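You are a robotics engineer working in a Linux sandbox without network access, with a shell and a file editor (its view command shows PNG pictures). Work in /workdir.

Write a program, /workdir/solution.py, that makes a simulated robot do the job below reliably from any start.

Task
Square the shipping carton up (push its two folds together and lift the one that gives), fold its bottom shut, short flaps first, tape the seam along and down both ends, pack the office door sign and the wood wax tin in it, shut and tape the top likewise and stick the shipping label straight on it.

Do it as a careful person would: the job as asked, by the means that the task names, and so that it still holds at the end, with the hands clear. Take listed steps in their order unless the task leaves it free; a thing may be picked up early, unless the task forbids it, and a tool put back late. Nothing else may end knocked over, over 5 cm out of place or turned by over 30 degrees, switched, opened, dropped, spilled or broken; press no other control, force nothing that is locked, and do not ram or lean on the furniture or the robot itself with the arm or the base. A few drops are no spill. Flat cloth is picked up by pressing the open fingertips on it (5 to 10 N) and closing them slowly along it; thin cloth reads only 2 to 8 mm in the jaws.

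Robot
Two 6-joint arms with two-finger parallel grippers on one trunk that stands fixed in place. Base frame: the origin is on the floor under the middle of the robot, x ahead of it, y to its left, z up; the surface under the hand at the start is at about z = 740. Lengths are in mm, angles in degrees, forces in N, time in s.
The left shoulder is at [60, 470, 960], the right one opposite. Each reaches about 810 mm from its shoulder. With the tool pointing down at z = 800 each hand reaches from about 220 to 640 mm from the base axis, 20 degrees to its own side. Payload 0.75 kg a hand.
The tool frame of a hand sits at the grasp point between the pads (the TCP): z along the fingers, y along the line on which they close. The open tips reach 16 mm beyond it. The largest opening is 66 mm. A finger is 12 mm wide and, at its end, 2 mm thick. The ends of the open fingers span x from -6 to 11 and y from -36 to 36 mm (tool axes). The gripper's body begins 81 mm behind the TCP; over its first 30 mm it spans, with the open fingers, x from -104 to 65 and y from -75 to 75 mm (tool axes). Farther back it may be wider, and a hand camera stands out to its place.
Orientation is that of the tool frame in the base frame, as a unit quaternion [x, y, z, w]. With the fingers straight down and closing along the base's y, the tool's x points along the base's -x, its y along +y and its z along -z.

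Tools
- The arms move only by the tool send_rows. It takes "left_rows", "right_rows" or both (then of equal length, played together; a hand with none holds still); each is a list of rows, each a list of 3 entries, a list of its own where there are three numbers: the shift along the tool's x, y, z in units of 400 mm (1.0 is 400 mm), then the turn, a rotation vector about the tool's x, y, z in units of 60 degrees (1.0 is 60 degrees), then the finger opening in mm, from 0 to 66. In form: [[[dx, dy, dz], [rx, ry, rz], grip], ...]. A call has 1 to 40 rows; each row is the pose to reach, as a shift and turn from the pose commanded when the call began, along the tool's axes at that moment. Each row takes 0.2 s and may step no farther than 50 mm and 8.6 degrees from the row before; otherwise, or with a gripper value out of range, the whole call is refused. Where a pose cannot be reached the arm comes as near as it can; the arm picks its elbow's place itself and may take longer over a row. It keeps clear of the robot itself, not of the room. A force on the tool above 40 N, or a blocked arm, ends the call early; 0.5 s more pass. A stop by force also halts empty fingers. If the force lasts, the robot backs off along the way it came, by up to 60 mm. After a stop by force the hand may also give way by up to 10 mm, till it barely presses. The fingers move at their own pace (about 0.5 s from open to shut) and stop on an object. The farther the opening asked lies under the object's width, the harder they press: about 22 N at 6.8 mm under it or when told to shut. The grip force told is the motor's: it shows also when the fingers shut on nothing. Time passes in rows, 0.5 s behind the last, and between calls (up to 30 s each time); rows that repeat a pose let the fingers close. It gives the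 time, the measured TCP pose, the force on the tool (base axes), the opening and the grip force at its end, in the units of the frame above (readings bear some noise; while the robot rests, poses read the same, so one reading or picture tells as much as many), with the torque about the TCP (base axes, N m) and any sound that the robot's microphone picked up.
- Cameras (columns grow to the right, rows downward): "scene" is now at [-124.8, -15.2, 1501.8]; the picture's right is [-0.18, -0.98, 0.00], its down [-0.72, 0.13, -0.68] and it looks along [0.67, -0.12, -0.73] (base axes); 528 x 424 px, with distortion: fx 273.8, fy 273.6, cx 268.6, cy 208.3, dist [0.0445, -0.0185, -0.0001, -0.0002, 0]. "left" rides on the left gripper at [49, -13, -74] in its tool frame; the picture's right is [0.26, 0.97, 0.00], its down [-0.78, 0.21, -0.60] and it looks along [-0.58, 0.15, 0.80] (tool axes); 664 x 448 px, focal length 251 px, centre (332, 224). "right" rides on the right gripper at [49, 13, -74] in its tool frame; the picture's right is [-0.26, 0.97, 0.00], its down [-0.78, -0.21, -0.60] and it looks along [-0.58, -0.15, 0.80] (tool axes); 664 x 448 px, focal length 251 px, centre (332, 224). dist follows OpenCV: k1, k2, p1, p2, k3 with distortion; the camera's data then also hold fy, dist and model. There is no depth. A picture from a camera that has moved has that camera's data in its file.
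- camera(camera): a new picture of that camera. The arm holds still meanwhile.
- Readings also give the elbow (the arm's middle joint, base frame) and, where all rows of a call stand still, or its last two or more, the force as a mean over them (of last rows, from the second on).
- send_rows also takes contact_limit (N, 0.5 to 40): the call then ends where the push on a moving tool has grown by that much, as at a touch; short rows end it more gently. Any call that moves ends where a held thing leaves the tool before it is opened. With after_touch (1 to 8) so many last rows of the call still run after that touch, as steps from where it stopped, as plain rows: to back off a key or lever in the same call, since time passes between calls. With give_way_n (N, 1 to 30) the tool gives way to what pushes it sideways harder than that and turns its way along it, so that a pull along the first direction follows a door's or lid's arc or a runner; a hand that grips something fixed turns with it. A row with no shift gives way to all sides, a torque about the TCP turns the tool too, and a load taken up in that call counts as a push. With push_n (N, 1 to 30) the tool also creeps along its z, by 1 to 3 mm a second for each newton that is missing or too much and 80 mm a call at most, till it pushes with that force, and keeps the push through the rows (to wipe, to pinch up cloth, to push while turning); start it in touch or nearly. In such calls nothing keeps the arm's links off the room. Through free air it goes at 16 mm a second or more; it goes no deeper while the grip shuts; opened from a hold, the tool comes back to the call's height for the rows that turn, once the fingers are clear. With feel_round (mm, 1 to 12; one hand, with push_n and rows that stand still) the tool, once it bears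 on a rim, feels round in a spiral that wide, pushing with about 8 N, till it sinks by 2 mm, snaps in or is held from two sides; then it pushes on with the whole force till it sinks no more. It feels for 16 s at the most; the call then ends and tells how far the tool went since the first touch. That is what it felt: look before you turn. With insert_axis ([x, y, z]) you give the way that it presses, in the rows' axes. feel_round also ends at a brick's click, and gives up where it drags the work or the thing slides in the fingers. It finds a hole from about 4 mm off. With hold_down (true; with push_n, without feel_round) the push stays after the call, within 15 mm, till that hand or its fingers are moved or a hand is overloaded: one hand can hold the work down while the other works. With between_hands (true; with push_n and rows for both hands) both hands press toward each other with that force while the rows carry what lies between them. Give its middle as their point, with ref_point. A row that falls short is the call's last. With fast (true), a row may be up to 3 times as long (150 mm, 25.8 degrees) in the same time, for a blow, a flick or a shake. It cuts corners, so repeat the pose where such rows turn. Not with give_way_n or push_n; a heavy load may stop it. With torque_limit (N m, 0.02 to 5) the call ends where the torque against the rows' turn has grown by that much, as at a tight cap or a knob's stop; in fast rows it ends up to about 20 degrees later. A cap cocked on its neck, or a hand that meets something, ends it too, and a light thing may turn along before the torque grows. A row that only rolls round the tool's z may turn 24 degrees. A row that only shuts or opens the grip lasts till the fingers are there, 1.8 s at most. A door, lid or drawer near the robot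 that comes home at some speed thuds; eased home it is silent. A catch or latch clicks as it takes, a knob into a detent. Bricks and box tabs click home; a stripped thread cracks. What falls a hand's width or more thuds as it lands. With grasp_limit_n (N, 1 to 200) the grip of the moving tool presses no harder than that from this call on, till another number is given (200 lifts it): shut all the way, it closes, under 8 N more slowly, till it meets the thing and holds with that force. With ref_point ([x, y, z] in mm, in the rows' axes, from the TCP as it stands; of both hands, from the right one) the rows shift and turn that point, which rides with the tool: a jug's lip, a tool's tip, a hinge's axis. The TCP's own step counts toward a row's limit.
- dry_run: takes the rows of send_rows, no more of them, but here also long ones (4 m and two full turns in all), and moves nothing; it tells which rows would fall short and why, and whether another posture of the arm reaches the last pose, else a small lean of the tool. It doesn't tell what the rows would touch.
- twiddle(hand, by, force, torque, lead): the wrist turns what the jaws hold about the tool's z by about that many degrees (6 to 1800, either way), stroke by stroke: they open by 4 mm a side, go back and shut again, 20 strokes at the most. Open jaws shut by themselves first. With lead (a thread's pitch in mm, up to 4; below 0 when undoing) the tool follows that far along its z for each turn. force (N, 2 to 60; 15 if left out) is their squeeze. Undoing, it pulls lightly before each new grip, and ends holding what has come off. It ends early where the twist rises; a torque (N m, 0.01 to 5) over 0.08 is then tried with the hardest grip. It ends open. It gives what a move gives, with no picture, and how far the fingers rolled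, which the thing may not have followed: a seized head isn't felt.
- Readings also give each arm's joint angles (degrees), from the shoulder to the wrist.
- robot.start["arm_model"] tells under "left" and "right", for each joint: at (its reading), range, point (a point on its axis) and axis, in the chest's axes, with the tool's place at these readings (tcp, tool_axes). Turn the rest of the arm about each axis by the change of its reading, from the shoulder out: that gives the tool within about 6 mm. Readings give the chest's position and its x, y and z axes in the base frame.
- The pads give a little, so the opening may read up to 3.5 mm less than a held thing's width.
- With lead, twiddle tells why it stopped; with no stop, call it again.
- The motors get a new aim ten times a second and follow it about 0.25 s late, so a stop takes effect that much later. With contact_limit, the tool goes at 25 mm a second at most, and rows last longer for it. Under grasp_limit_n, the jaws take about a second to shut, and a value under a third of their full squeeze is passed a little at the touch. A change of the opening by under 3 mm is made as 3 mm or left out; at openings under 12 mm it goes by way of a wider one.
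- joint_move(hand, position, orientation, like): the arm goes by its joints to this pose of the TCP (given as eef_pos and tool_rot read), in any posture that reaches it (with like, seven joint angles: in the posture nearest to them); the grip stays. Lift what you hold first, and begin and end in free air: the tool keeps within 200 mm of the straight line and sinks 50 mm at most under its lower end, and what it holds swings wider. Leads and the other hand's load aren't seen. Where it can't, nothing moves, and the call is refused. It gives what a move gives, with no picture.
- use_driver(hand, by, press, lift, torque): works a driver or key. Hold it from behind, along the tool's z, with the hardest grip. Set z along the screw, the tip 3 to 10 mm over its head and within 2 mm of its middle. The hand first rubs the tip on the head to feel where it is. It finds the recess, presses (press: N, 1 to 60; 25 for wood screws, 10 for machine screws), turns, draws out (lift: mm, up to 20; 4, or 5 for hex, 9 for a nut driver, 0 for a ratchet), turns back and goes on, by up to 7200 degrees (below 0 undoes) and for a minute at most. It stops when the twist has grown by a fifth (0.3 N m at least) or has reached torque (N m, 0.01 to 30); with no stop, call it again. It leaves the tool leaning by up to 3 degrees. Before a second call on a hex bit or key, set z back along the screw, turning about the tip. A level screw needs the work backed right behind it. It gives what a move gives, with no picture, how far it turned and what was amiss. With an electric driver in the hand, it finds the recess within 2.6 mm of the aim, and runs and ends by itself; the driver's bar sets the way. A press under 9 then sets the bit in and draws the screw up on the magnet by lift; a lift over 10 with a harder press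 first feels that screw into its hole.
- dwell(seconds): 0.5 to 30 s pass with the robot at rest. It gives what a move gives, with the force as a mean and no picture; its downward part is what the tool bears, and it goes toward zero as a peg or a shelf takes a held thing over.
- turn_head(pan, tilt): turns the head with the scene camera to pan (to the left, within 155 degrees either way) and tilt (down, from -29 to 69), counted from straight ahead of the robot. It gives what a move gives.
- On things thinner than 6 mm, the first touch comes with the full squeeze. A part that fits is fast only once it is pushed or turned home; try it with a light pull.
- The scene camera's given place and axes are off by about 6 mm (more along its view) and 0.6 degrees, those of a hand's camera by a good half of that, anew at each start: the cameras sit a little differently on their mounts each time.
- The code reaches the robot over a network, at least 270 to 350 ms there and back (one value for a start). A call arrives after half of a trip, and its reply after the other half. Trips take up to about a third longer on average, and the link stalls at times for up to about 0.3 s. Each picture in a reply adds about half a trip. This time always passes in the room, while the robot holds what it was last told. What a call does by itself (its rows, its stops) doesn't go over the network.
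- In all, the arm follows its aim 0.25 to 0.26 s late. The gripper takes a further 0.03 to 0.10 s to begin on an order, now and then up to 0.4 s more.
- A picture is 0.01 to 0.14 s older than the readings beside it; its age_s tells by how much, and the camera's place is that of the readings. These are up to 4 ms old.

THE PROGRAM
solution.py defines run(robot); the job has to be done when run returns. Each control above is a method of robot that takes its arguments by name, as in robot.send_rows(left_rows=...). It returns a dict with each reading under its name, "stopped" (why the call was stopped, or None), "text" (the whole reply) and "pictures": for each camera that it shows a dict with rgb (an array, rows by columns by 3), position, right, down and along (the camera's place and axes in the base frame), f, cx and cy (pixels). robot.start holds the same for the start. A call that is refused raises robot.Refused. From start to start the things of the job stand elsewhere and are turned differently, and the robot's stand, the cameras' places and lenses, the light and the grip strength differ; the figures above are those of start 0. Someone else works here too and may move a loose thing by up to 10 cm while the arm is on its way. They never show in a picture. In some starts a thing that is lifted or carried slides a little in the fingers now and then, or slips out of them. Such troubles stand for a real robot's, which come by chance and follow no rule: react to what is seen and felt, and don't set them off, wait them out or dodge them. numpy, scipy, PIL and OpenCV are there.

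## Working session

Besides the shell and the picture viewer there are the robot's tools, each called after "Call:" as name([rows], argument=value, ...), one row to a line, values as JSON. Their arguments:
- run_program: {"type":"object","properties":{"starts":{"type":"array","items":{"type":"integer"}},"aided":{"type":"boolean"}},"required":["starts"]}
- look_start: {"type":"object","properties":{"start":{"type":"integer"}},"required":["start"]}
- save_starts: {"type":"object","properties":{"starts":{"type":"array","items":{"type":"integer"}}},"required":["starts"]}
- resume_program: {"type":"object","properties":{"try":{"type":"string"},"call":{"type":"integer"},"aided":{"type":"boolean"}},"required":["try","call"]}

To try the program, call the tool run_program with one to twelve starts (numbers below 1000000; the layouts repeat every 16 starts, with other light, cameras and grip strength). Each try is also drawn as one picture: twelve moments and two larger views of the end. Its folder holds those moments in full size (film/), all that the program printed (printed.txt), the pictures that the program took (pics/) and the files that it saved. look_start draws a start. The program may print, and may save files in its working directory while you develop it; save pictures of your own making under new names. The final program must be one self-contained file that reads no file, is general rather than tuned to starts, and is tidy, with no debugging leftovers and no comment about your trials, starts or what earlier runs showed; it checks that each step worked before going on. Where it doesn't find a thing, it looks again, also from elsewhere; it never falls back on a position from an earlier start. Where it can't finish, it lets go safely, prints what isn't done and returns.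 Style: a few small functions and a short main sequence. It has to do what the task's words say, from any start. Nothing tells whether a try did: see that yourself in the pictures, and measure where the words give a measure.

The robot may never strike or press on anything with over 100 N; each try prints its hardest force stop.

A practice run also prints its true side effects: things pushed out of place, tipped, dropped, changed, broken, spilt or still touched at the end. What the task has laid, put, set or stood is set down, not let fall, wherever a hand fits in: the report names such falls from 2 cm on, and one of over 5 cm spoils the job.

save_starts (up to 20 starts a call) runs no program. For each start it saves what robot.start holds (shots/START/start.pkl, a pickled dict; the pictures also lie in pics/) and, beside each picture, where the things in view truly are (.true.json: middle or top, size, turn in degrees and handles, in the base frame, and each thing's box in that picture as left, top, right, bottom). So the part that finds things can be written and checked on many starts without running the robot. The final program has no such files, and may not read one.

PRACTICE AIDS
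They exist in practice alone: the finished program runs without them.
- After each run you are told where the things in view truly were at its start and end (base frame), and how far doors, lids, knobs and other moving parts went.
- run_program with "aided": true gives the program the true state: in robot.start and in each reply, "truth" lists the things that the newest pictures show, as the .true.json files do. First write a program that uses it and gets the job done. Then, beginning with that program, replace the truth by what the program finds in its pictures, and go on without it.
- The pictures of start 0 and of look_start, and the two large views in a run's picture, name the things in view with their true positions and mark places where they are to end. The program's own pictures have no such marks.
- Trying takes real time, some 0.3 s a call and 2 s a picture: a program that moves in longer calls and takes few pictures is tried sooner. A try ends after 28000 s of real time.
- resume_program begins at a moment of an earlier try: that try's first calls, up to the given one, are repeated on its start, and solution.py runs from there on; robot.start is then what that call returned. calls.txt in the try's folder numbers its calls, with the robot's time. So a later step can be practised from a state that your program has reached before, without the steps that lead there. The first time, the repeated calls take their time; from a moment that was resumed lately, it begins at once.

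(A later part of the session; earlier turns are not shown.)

```bash
cd /workdir; sed -n 620,1230p solution.py
```

```text
def drum(centre, radius, *heights):
    ring = np.array([bearing(a) for a in range(0, 360, 15)]) * radius * 1.005
    return np.vstack([centre + ring + Z * z for z in heights])


def carton(shear, upper, lower):
    """Walls and flaps about the carton's middle: x along its length, z along its tube.

    The flaps' angles count inward, in the order: at -y, +x, +y, -x.
    """
    long, short = X * 110, bearing(shear) * 75
    folds = [-long - short, long - short, long + short, short - long]
    solids = []
    for k in range(4):
        middle, half = (folds[k] + folds[k - 3]) / 2, (110, 75)[k % 2]
        along = (folds[k - 3] - middle) / half
        out = V(along[1], -along[0], 0)
        solids.append(block(middle, (along, -half, half), (out, 0, 4), (Z, -50.5, 50.5)))
        for up, angle in ((Z, upper[k]), (-Z, lower[k])):
            way, face = up * cos(angle) - out * sin(angle), out * cos(angle) + up * sin(angle)
            solids.append(block(middle + out * 2 + up * (50.5, 46.8)[k % 2],
                                (along, 3 - half, half - 3), (way, 0, 76), (face, -2, 2)))
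    return solids


def placed(solids, x, z=TABLE):
    return [solid @ rot(Z, x[2]).T + V(x[0], x[1], z) for solid in solids]


def lying(x):
    """The carton on a long wall: that wall's middle and yaw, and the shear."""
    centre = V(75 * cos(x[3]), 0, 4 + 75 * sin(x[3]))
    return placed([solid @ rot(X, 90).T + centre for solid in carton(x[3], [0] * 4, [0] * 4)], x)


def flat_carton(x):
    return lying(V(*x[:3], 2))


def inverted(x):
    """The carton standing on its open flaps: middle, yaw, shear and the upper flaps' angles."""
    return placed(carton(x[3], x[4:8], [0] * 4), x, TABLE + 126.5)


def upright(x):
    """The carton on its shut bottom: middle, yaw, shear and the top flaps' angles."""
    return placed(carton(x[3], x[4:8], [90] * 4), x, TABLE + 52.5)


def sign_shape(x):
    return placed([block(0, (X, -75, 75), (Y, -22.5, 22.5), (Z, 0, 24))], x)


def tin_shape(x):
    return placed([drum(0, 24, 26)], x)


def bevelled(x0, x1, y0, y1, z0, z1):
    return np.vstack([block(0, (X, x0, x1), (Y, y0 + k, y1 - k), (Z, z0 + 3 - k, z1 - 3 + k)) for k in (0, 3)])


GUN_BODY = [drum(V(38, 8, 0), 54, -24, 25), bevelled(-151, -22, -28, -6.5, -15, 16)]
GUN_RED = [drum(V(41, 9, 0), 38.7, 21), bevelled(-152, -22, -28, -8.6, -14, 13)]


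def gun_shape(x):
    return placed(GUN_BODY, x, TABLE + 29)


def handle_shape(x):
    return placed([bevelled(-65, 65, -10, 10, 13, 42)], x)


def label_shape(z, slope=0, ends=(-57, 57)):
    """The shape of the label at a height: flat, or the stretch of it that slopes down from the fingertips."""
    return lambda x: placed([block(0, (X * cos(slope) - Z * sin(slope), *ends), (Y, -38, 38), (Z, 0, .2))], x, z)


# ---------------------------------------------------------------- calibration

SURVEY = {'left': [(300, 230, 930), (430, 120, 1000), (270, 60, 1040), (400, 10, 900),
                   (450, 200, 920), (330, -40, 960), (260, 130, 900), (380, 90, 1060)],
          'right': [(300, -130, 930), (450, -250, 1000), (280, -330, 1040), (440, -440, 900),
                    (420, -150, 920), (330, -420, 960), (250, -230, 900), (420, -300, 1060)]}


def survey_pose(hand, k, target):
    """A pose from which the hand's camera sees the target past the fingers, rolled further for each k."""
    p = V(*SURVEY[hand][k])
    q = inverse(hand, p, frame(target - p, Y), 1)
    R = forward(hand, V(*q[:5], 42 * k - 147))[1] @ rot(Y, 12)
    return (p, R, 0) if ease(hand, [(p, R)]) > 6 else None


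def true_camera(view, error):
    """Where a picture was truly taken from, given the camera's error and, for a hand's camera, its arm's."""
    eye, axes = view.given
    if view.name in HANDS:
        (p, R), (p2, R2) = forward(view.name, view.q), forward(view.name, view.q + error[6:12])
        eye, axes = p2 + error[12:] + R2 @ R.T @ (eye - p), R2 @ R.T @ axes
    return eye + axes @ error[:3], axes @ turn_by(error[3:6])


def solve_errors(views, flat):
    """The errors of the cameras and arms that make all views agree on the flat carton, and the edge points met."""
    def errors(x):
        return {'scene': x[3:9], 'left': x[9:24], 'right': x[24:]}

    def seen(x):
        solids, cameras = flat_carton(x), [true_camera(view, errors(x)[view.name]) for view in views]
        return [[(solid - eye) @ axes for solid in solids] for eye, axes in cameras]

    spread = [30, 30, 3, 6, 6, 9, .6, .6, .6] + [3, 3, 4, .4, .4, .4, .6, .4, .4, 2.5, 2.5, 3.5, 4, 4, 3] * 2
    x, counts = refine(views, 'card', seen, np.r_[flat, np.zeros(36)], spread, (50, 35, 20, 10, 5, 3, 2))
    return errors(x), counts


# ---------------------------------------------------------------- the bench

FEEDER = TABLE + 75
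TOPS = {lying: TABLE, inverted: TABLE + 181, upright: TABLE + 107}
LYING = [(lying, (shear,)) for shear in (2, 20, 40, 60, 80)]
ERECT = [(inverted, (shear, 0, 0, 0, 0)) for shear in (70, 90, 110)]
SKEW, OPEN, SPREAD, HALF = (65, 0, 0, 0, 0), (90, 0, 0, 0, 0), (90, -14, 0, -14, 0), (90, -14, 90, -14, 0)
FOLDED, AJAR, SHUT = (90, -11, 90, -14, 90), (90, 50, 90, 50, 90), (90, 90, 90, 90, 90)


def grasp_axes(place):
    return frame(-Z * cos(14) + place.u * sin(14), place.v)


def grasp_ease(place):
    return ease('left', [(place(0, 0, 21), grasp_axes(place))])


class Thing:
    """A loose thing: its looks and bounds, the hand for it, its width in the jaws, and the part of the table to search."""

    def __init__(self, name, colour, shape, bounds, hand, width, region, turns):
        self.name, self.colour, self.shape, self.bounds = name, colour, shape, bounds
        self.hand, self.width, self.region, self.turns = hand, width, V(*region), turns
        self.place = self.home = self.axes = self.style = None
        self.held = False

    def outline(self, place=None):
        return (place or self.place).outline(*self.bounds)

    def sight(self, view, guess, reach, turns, shape=None):
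        """Its place, if the view shows it within reach of the guess."""
        shape = shape or self.shape
        match, x = search(view, self.colour, shape, guess, reach, turns if len(self.turns) > 1 else [0])
        radii = (4, 3, 2, 2) if view.name == 'scene' else (16, 8, 4, 3)
        x, count = view.fit(self.colour, shape, x, (15, 15, 8), radii)
        return Pose(*x) if match > .45 and count > 10 else None

    def carried(self, place, z):
        """The hand's pose that holds it that far above a place."""
        return reaching(self.hand, place(0, 0, 21 + z), rot(Z, place.yaw) @ self.axes, ahead=0)[:2]

    def take(self, bot):
        bot.grip(**{self.hand: 0}, hold=3)
        self.held = abs(bot.arms[self.hand].width - self.width) < 5
        check(self.held, 'the %s was missed' % self.name)

    def still_held(self, bot):
        self.held = self.held and bot.arms[self.hand].width > self.width - 8
        return self.held

    def let_go(self, bot, opening):
        check(self.still_held(bot), 'the %s has slipped from the hand' % self.name)
        self.held = False
        bot.grip(**{self.hand: opening})


class Bench:
    """What is known of the table and the things on it."""

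    def __init__(self, bot):
        self.bot = bot
        self.edge = self.site = self.taping_site = self.box = self.shape = self.state = self.view = self.grip = None
        self.sign = Thing('door sign', 'wood', sign_shape, (-75, 75, -23, 23), 'left', 45, (430, 150, 0), range(-90, 90, 6))
        self.tin = Thing('wax tin', 'lid', tin_shape, (-27, 27, -27, 27), 'left', 54, (430, 150, 0), [0])
        self.gun = Thing('tape gun', 'gun', gun_shape, (-154, 154, -62, 62), 'right', 22, (480, -520, 10),
                         range(-80, 81, 5))
        self.label = Thing('label', 'paper', label_shape(FEEDER), (-57, 86, -60, 60), 'left', 0, (570, 130, 0),
                           range(-60, 61, 5))
        self.handle = Thing('tape gun', 'red', handle_shape, None, 'right', 22, (400, -560, 10), range(-80, 81, 5))
        self.things = self.sign, self.tin, self.gun, self.label

    def obstacles(self, *spared):
        return np.vstack([thing.outline() for thing in self.things if thing.place and thing not in spared])

    def glance(self, hand, target):
        """A picture of the target from the hand's camera, high above it."""
        away = bearing(heading(target - SHOULDER[hand]))
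        R = frame(-Z * cos(20) + away * sin(20), np.cross(Z, away))
        self.bot.fly(**{hand: reaching(hand, target - away * 90 + Z * 270, R, 66)})
        return self.bot.view(hand)

    def find(self, thing, view=None):
        """Looks for a thing with the scene camera, and then with a hand's camera from several places."""
        if view is None:
            self.bot.rest()
            view = self.bot.view('scene')
        place = thing.sight(view, thing.region, 180 if thing is self.label else 290, thing.turns)
        for dx, dy in ((0, 0), (-100, 120), (100, 120), (-100, -120), (100, -120)):
            if place is None:
                guess = thing.region + V(dx, dy, 0)
                place = thing.sight(self.glance(thing.hand, V(*guess[:2], TABLE)), guess, 140, thing.turns)
        check(place, 'the %s is not to be seen' % thing.name)
        thing.place = place
        return place

    def close_in(self, thing, hover):
        """Brings the hand to hover(place) over a thing, and follows the thing if it is not where it was."""
        for _ in range(5):
            before = thing.place
            self.bot.fly(**{thing.hand: hover(before)})
            place = thing.sight(self.bot.view(thing.hand), before.values, 120, range(-40, 41, 5))
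            thing.place = place or self.find(thing)
            if place and place.near(before, 15, 8):
                return place
        raise Trouble('the %s does not stay in sight' % thing.name)

    def sight_carton(self, view, states, guess, reach, turns):
        """How well the view bears out the best of these states, and its shape and values."""
        def fitted(shape, state):
            x = search(view, 'card', shape, V(*guess, *state), reach, turns, 5)[1]
            x[2] = x[2] if shape is lying else wrap(x[2] + 60, 180) - 60
            x = search(view, 'card', shape, x, 40, range(-10, 11, 5))[1]
            x = view.fit('card', shape, x, (15, 15, 6, 10, 15, 15, 15, 15)[:len(x)], (6, 4, 3, 2, 2))[0]
            return view.bears_out('card', shape(x)), shape, x

        return max((fitted(*state) for state in states), key=lambda option: option[0])

    def carton(self, *states, clear=True):
        """Finds the carton, in one of these states, with the hands out of the way. Gives the middle of its top."""
        if clear:
            self.bot.rest()
        view = self.view = self.bot.view('scene')
        looks = [(30, range(-10, 11, 5)), (130, range(-40, 41, 5))]
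        looks += [(280, range(a, a + 45, 5)) for a in (-90, -45, 0, 45)]
        best = 0,
        for reach, turns in looks if clear else looks[:2]:
            if best[0] < .75:
                seen = self.sight_carton(view, states, self.box.values, reach, turns)
                best = seen if seen[0] > best[0] + .08 else best
        share, shape, x = best
        check(share > (.5 if clear else .3), 'the carton is not as it should be')
        self.shape, self.state, self.box = shape, x[3:], Pose(*x[:3], TOPS[shape])
        return self.box

    def light(self, us, vs, z=0):
        """How bright (as a logarithm) these places on the carton were when it was last seen."""
        return np.log(np.median(self.view.at(self.view.light, np.array([self.box(u, v, z) for u in us for v in vs]))) + 1)

    def lies_folded(self, hand):
        """Whether the short flap on that side lay level when the carton was last seen.

        The far one is then brighter than the gap before it. The near one is lit like the far one, not like its wall.
        """
        vs = range(-20, 51, 10)
        far, gap, near = (self.light(us, vs) for us in ((55, 70, 85), (15, 22), (-95, -80, -65)))
        return far - gap > .55 if hand == 'right' else abs(near - far) < abs(near - self.light([-114], vs, -25)) + .05

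    def creased(self, hand):
        """Whether the long flap on that side leaned far inward. The near one then hides the short flaps' dark gap."""
        vs = range(-45, -14, 5)
        return self.state[3] > 38 if hand == 'left' else self.light((55, 70, 85), vs) - self.light((15, 22), vs) < .5

    def lies_shut(self):
        """Whether the carton, as last seen, has an even top, with no dark gap or raised flap."""
        points = np.array([self.box(u, v) for u in range(5, 96, 15) for v in (-55, -35, -15, 15, 35, 55)])
        light = self.view.at(self.view.light, points) + 1
        return np.mean(abs(np.log(light / np.median(light))) < .3) > .88

    def taped(self):
        """The share of the seam, and of the end in view, that had tape on both sides when the carton was last seen."""
        line = [self.box(u) for u in range(-105, 106, 15)]
        for end in -1, 1:
            if self.box.local(self.view.eye)[0] * end > 300:
                line += [self.box(114 * end, 0, z) for z in (-10, -20, -30)]
        warm = self.view.at(self.view.warm, np.array([[p + self.box.v * v for v in (-8, 8, -52, 52)] for p in line]))
        return np.mean(warm[:, :2].min(1) - warm[:, 2:].mean(1) > np.where(np.arange(len(line)) < 15, .1, .04))

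    def labelled(self):
        """The label's place, if it lay on the carton when that was last seen."""
        top = self.box.o[2]
        place = self.label.sight(self.view, self.box.values, 70, range(-30, 31, 5), label_shape(top))
        return place and place.at(top)

    def holds(self, thing):
        """Whether a look from above shows the thing in the open carton, where the tin's lid may lie in shade."""
        view = self.glance('left', self.box(0, 0, -90))
        floor = np.array([self.box(u, v, -78) for u in range(-90, 91, 4) for v in range(-56, 57, 4)])
        if thing is self.sign:
            return view.at(view.colours['wood'][1], floor).mean() > .07
        light = view.at(view.light, floor)
        return np.mean(view.at(view.pale, floor) * (light > 1.3 * np.median(light))) > .028

    def hover(self, **goals):
        """Flies to the carton, and makes sure that it is still where it was seen."""
        self.bot.fly(**goals)
        view, x = self.bot.view('scene'), np.r_[self.box.values, self.state]
        here, around = (search(view, 'card', self.shape, x, reach, turns)[0]
                        for reach, turns in ((6, [0]), (120, range(-30, 31, 6))))
        check(here > around - .07, 'the carton has been moved')

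    def free_spot(self, thing):
        """A bare place on the left of the table, clear of the work on the carton."""
        xs, ys = np.arange(150, 750, 4), np.arange(150, 600, 4)
        view = self.bot.view('scene')
        bare = view.at(view.table, level_grid(xs, ys, TABLE)) > .5
        room = cv2.distanceTransform(cv2.medianBlur(bare.astype(np.uint8), 3), cv2.DIST_L2, 3) * 4

        def clearance(spot):
            cells = ((thing.outline(spot)[:, :2] - 150) / 4).round().astype(int)
            return min(room[cells[:, 1], cells[:, 0]].min(), spot.gap(self.obstacles(thing), *thing.bounds), 36)

        def merit(spot):
            return clearance(spot) + min(grasp_ease(spot), 10) - abs(spot.o[1] - 330) / 10 - (spot.o[0] - self.edge) / 12

        spot = max((Pose(x, y, 0) for x in range(int(self.edge) + 50, 620, 10) for y in range(280, 430, 10)), key=merit)
        check(clearance(spot) > 12, 'there is no room for the %s' % thing.name)
        return spot


def calibrate(bot, bench):
    """Looks at the flat carton from many sides, to learn the errors of the arms and the cameras."""
    bot.call('turn_head', pan=0, tilt=54)
    for hand in HANDS:
        bot.view(hand)
    bot.rest()
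    views = [bot.view('scene')]
    match, flat = search(views[0], 'card', flat_carton, V(450, -120, -90), 280, range(-70, 71, 4))
    check(match > .6, 'the flat carton is not to be seen')
    for k in range(8):
        poses = {hand: survey_pose(hand, k, Pose(*flat)(75)) for hand in HANDS}
        poses = {hand: pose for hand, pose in poses.items() if pose}
        if poses:
            bot.fly(**poses)
        views += [bot.view(hand) for hand in poses]
    bot.rest()
    views.append(bot.view('scene'))
    errors, counts = solve_errors(views, flat)
    check(min(counts[0], counts[-1], np.percentile(counts, 20)) > 45, 'the views of the carton disagree')
    bot.correct(errors)
    bench.box = Pose(*flat)


def survey(bot, bench):
    """Finds the table's near edge and the things on it."""
    bot.rest()
    view, xs = bot.view('scene'), np.arange(150, 450, 2)
    share = view.at(view.table, level_grid(xs, np.arange(-400, 341, 20), TABLE)).mean(0)
    bench.edge = float(xs[gaussian_filter1d(share, 4, order=1).argmax()])
    far = max(bench.edge - 265, 0)
    bench.site, bench.taping_site = Pose(340 + far, -90, -35), Pose(340 + far, -130 - .6 * far, -41 - .11 * far)
    for thing in bench.things:
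        bench.find(thing, view)


# ---------------------------------------------------------------- the sign and the tin

def grasp_room(bench, thing, place):
    """The gap between the other things and the hand that grasps there. The feeder stands as high as its camera."""
    feeder = bench.label.outline()
    return min(place.gap(bench.obstacles(thing), -15, 15, -45, 45), place.gap(feeder, -25, 10, -55, 55),
               place.gap(feeder, -85, 0, -30, 5))


def grasp_place(bench, thing, place, shifts):
    """Where the left hand best takes the thing, at one of these shifts along it, and turned which way."""
    def merit(grasp):
        return min(grasp_ease(grasp), 10) + min(grasp_room(bench, thing, grasp), 10) - abs(grasp.yaw - away) / 30 \
            - norm(grasp.o - place.o) / 10

    away = heading(place.o - SHOULDER['left'])
    if thing is bench.tin:
        return max((Pose(*place.o[:2], away + turn) for turn in range(-105, 106, 15)), key=merit)
    return max((Pose(*place(shift)[:2], away + wrap(place.yaw + flip - away, 360))
                for flip in (0, 180) for shift in shifts), key=merit)


def pick_up(bot, bench, thing, shifts=(0,)):
    """Picks the sign or the tin up, and tells how far from its middle."""
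    def over(place):
        place = grasp_place(bench, thing, place, shifts)
        return reaching('left', place(-35, 0, 125), grasp_axes(place), 66, 0)

    middle = bench.close_in(thing, over)
    place = thing.place = grasp_place(bench, thing, middle, shifts)
    thing.axes = rot(Z, -place.yaw) @ reaching('left', place(0, 0, 21), grasp_axes(place), ahead=0)[1]
    bot.fly(left=thing.carried(place, 95))
    bot.move(left=thing.carried(place, 34), step=15)
    bot.settle('left')
    bot.move(left=thing.carried(place, 0), step=10)
    thing.take(bot)
    bot.move(left=thing.carried(place, 60), step=15)
    return -place.local(middle.o)[0]


def set_down(bot, thing, place):
    bot.move(left=thing.carried(place, 24), step=20)
    bot.settle('left', tolerance=3, tries=1)
    bot.move(left=thing.carried(place, -3), step=6)
    thing.let_go(bot, 66)
    thing.place = place
    bot.move(left=thing.carried(place, 105))


def put_aside(bot, bench, thing):
    spot = bench.free_spot(thing)
    shift = pick_up(bot, bench, thing, range(-45, 46, 15))
    height = 60 if bench.label.place.gap(np.linspace(thing.place.o, spot.o, 12), *bench.label.bounds) > 120 else 120
    bot.move(left=[thing.carried(thing.place, height), thing.carried(spot, height)], step=25)
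    set_down(bot, thing, Pose(*spot(shift)[:2], spot.yaw))
    check(bench.find(thing).near(spot, 30, 91), 'the %s is not where it was put' % thing.name)


def make_room(bot, bench):
    """Moves the sign and the tin aside, out of the room that the work on the carton takes."""
    for thing in sorted((bench.sign, bench.tin), key=lambda thing: -bench.find(thing).o[1]):
        if thing.outline()[:, 1].min() < 245:
            put_aside(bot, bench, thing)


def pack(bot, bench, thing, side):
    """Sets a thing down in the carton, on that side of its middle line."""
    box = bench.carton((upright, SPREAD))
    place = thing.sight(bench.view, thing.region, 290, thing.turns)
    if (not place or box.gap([place.o], -110, 110, -75, 75) < 0) and bench.holds(thing):
        return
    if grasp_room(bench, thing, grasp_place(bench, thing, bench.find(thing), [0])) < -5:
        put_aside(bot, bench, thing)
    pick_up(bot, bench, thing)

    def at(v, z, tilt):
        return box(3, v * side, z), rot(box.u, tilt * side) @ rot(Z, box.yaw) @ thing.axes

    bot.move(left=thing.carried(thing.place, 225))
    bench.hover(left=at(0, 140, 0))
    bot.move(left=at(0, 20, 0))
    bot.settle('left', tolerance=3, tries=2)
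    bot.move(left=[at(14, -15, 8), at(31, -45, 16), at(31, -81, 16)], step=7, turn=3)
    check(box.local(bot.left.pose[0])[2] < -58, 'the %s does not go down into the carton' % thing.name)
    thing.let_go(bot, thing.width + 9)
    bot.move(left=[at(24, -35, 16), at(0, 20, 0), at(0, 140, 0)], step=12, turn=4)
    thing.place = None
    check(bench.holds(thing), 'the %s is not in the carton' % thing.name)


# ---------------------------------------------------------------- opening the carton

def opening_axes(flat):
    return {hand: rot(flat.v, 33 * MIRROR[hand]) @ frame(-Z, -flat.u) for hand in HANDS}


def opening_room(flat, things, edge):
    """The least clearance that opening the carton has where it lies."""
    axes = opening_axes(flat)
    reach = [spare_reach(h, flat(u, -25, z) - TIP * axes[h][:, 2], axes[h])
             for h, u, z in (('left', -128, 0), ('right', 284, 0), ('right', -20, 75))]
    return min(flat.gap(things, -215, 260, -127, 127), flat.gap(things, -260, -128, -90, 80),
               flat.gap(things, 260, 410, -100, 0), min(flat(-215, -127)[0], flat(260, -127)[0]) - PLATE + 15,
               min(flat(-140, -35)[0], flat(290, -35)[0]) - edge - 5, flat(-40)[1] + 175, *reach)


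def opening_place(flat, things, edge):
    """A place near the flat carton's own with room to open it."""
    def merit(place):
        sweep = flat.toward(place, .5).gap(things, -110, 260, -127, 127)
        return min(opening_room(place, things, edge), 35) + min(sweep, 0) - norm(place(75) - flat(75)) / 40 \
            - abs(place.yaw - flat.yaw) / 8

    return max((Pose(x, y, yaw) for x in range(310, int(edge) + 140, 10) for y in range(-260, 30, 10)
                for yaw in range(-105, -69, 5)), key=merit)


def drag(bot, bench, goal):
    """Slides the flat carton under the open fingertips. It only turns on the way, so a short way takes a detour."""
    flat = bench.box
    detour = X * np.clip(2 * abs(goal.yaw - flat.yaw) - norm(goal(75) - flat(75)) / 2, 0, 40)
    places = [flat.toward(goal, t) for t in np.linspace(0, 1, 9)]
    points = [place(75) + detour * (1 - abs(k - 4) / 4) for k, place in enumerate(places)]

    def at(k, z, pull=0):
        force = unit(points[k] - points[k - 1] + Z) * pull
        return reaching('right', points[k] + Z * z, frame(-Z, -places[k].u), 66, force=force)

    bench.hover(right=at(0, 110))
    bot.move(right=at(0, 35), step=15)
    bot.settle('right', tolerance=3, tries=2)
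    bot.move(right=at(0, 16), step=10)
    bot.move(right=(None,), hold=7, push_n=19)
    bot.move(right=[at(k, 16, 9) for k in range(1, 9)] + [at(8, 16)], step=12, turn=3, hold=2, push_n=19)
    bot.move(right=[at(8, 30), at(8, 90)], step=15)
    bench.box = goal


def press_down(bot, hand, force, path):
    """Follows a path while the hand bears down with that force."""
    bot.push_on(**{hand: path}, step=5, hold=1, push_n=force, insert_axis=list(bot.arms[hand].sent[1].T @ -Z))


def square_up(bot, bench):
    """Pushes the folds together, lifts the right one and bends the tube past square, since it springs back.

    With its rear finger on the table, the right hand meets the fold between its two layers, where it gives best.
    """
    flat, right = bench.box, bot.right
    u, axes = flat.u, opening_axes(flat)

    def stop(at, z, lean=0):
        return reaching('left', flat(at, -25, z), rot(flat.v, -lean) @ axes['left'], 0)

    def fold(tip, push=0):
        return reaching('right', tip, axes['right'], 14, force=-u * push)

    def arc(angles, push, radius=150):
        return [fold(hinge + u * (radius * cos(a) - 4) + Z * radius * sin(a), push) for a in angles]

    bench.hover(left=stop(-126, 90), right=fold(flat(282, -25, 90)))
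    bot.move(left=stop(-126, 20), right=fold(flat(282, -25, 24)))
    bot.settle(*HANDS, tolerance=2.5, tries=2)
    press_down(bot, 'left', 5, [stop(-126, 2)] * 5 + [stop(-108, 2)])
    press_down(bot, 'right', 3, [fold(flat(282, -25, 6))] * 5 + [fold(flat(264, -25, 6), push) for push in (0, 18)])
    hinge = V(*(right.tip - u * 150)[:2], TABLE + 4)
    bot.push_on(right=arc([12], 17), step=3)
    bot.push_on(right=arc([15], 15) + arc([20], 13) + arc([25], 10), step=6)
    bot.push_on(left=stop(-110, 5, 12), right=arc((35, 45, 55, 65), 6), step=8)
    bot.push_on(right=arc((75, 82, 89), 2, 148), step=6)
    press_down(bot, 'right', 12, [(None,)] * 6)
    bot.push_on(left=[stop(-130, 14, 12), stop(-180, 70, 12), stop(-310, 230, 12)], step=12)
    bot.push_on(right=arc(range(93, 130, 3), 2, 147), step=8, hold=8)
    bot.push_on(right=arc(range(120, 84, -5), 0), step=10)
    bot.push_on(right=(right.aim[0] - right.aim[1][:, 2] * 40, None, 24), step=6)
    bot.push_on(right=(right.aim[0] + Z * 60,))


def stand_up(bot, bench):
    """Pinches the upper long flap at the near end and lets the carton hang from it, that end up."""
    shift, rise = 75 * cos(bench.state[0]), 75 * sin(bench.state[0])
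    tube, goal = Pose(*bench.box(shift)[:2], bench.box.yaw), bench.site

    def path(flip, spin):
        def at(t, up=0, back=0, grip=0):
            axes = rot(Z, tube.yaw + spin * t) @ rot(X, -90 * min(1, t / .65))
            centre = tube.toward(goal, t)(0, 0, np.interp(t, (0, .2, .55, .8, 1), (rise + 2, 150, 172, 150, 140)))
            p = centre + axes @ (V(shift, -50, rise) + rot(X, -np.interp(t, (0, .1), (8, 15))) @ V(0, -66, 0))
            z = axes @ rot(X, -np.interp(t, (0, .2), (25, 15))) @ Y
            return p + Z * up - z * back, frame(z, np.cross(axes[:, 0], z) * flip), grip

        return [at(0, 70, 70, 60), at(0, -4, 50, 60), at(0, -4, 0, 60), at(0, 4)] + [at(t / 15) for t in range(1, 16)]

    turn = wrap(goal.yaw - tube.yaw, 180)
    ways = [(hand, path(flip, turn + more)) for hand in HANDS for flip in (1, -1) for more in (0, -180, 180)]
    ways.sort(key=lambda option: -ease(*option))
    hand, way = next((option for option in ways[:4] if bot.can_follow(*option)), ways[0])
    arm = bot.arms[hand]
    bench.hover(**{hand: way[0]})
    bot.move(**{hand: way[1]})
    bot.settle(hand, tolerance=3, tries=2)
    bot.move(**{hand: way[2]}, step=12)
    bot.move(**{hand: way[3]}, hold=3)
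    check(arm.width > 1.5, 'the flap was missed')
    bot.move(**{hand: way[4:]}, step=20, turn=5)
    p, R = arm.aim
    plumb = rot(np.cross(R[:, 2], -Z), 12) @ R
    bot.move(**{hand: (p - Z * (14 - arm.miss()[2]) + (R - plumb)[:, 2] * 66, plumb)}, step=4, turn=2)
    bot.grip(**{hand: 40})
    bot.rise(hand, 70)
    bench.box = goal


def erect(bot, bench):
    """Opens the flat carton and stands it on its top flaps."""
    for patience in range(8):
        flat = bench.carton(*LYING, *ERECT)
        if bench.shape is inverted:
            return
        if bench.state[0] > 30:
            stand_up(bot, bench)
            continue
        things = bench.obstacles()
        goal, room = opening_place(flat, things, bench.edge), opening_room(flat, things, bench.edge)
        if room < min(15, opening_room(goal, things, bench.edge) - 14) - 5 * patience:
            drag(bot, bench, goal)
        else:
            square_up(bot, bench)
    raise Trouble('the carton does not stand up')


# ---------------------------------------------------------------- moving the carton

def carry(bot, bench, goal, bends=()):
    """Takes the open carton to the goal by its short flaps, and there shears it through these angles."""
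    box, shear, goal = bench.box, bench.state[0], goal.at(bench.box.o[2])

    def at(hand, flip, place, angle, z, grip=0):
        wall = bearing(place.yaw + angle) * MIRROR[hand]
        return reaching(hand, place(111 * MIRROR[hand], 0, z) - wall * 45, frame(-Z, np.cross(wall, Z) * flip), grip, 0)

    lifted = [(box.toward(goal, t), shear + (90 - shear) * t, 60) for t in (0, .25, .5, .75, 1)]
    lifted += [(goal, angle, 57) for angle in bends]
    flips = {h: max((1, -1), key=lambda flip: ease(h, [at(h, flip, *s) for s in lifted])) for h in HANDS}

    def both(*station):
        return {h: at(h, flips[h], *station) for h in HANDS}
```

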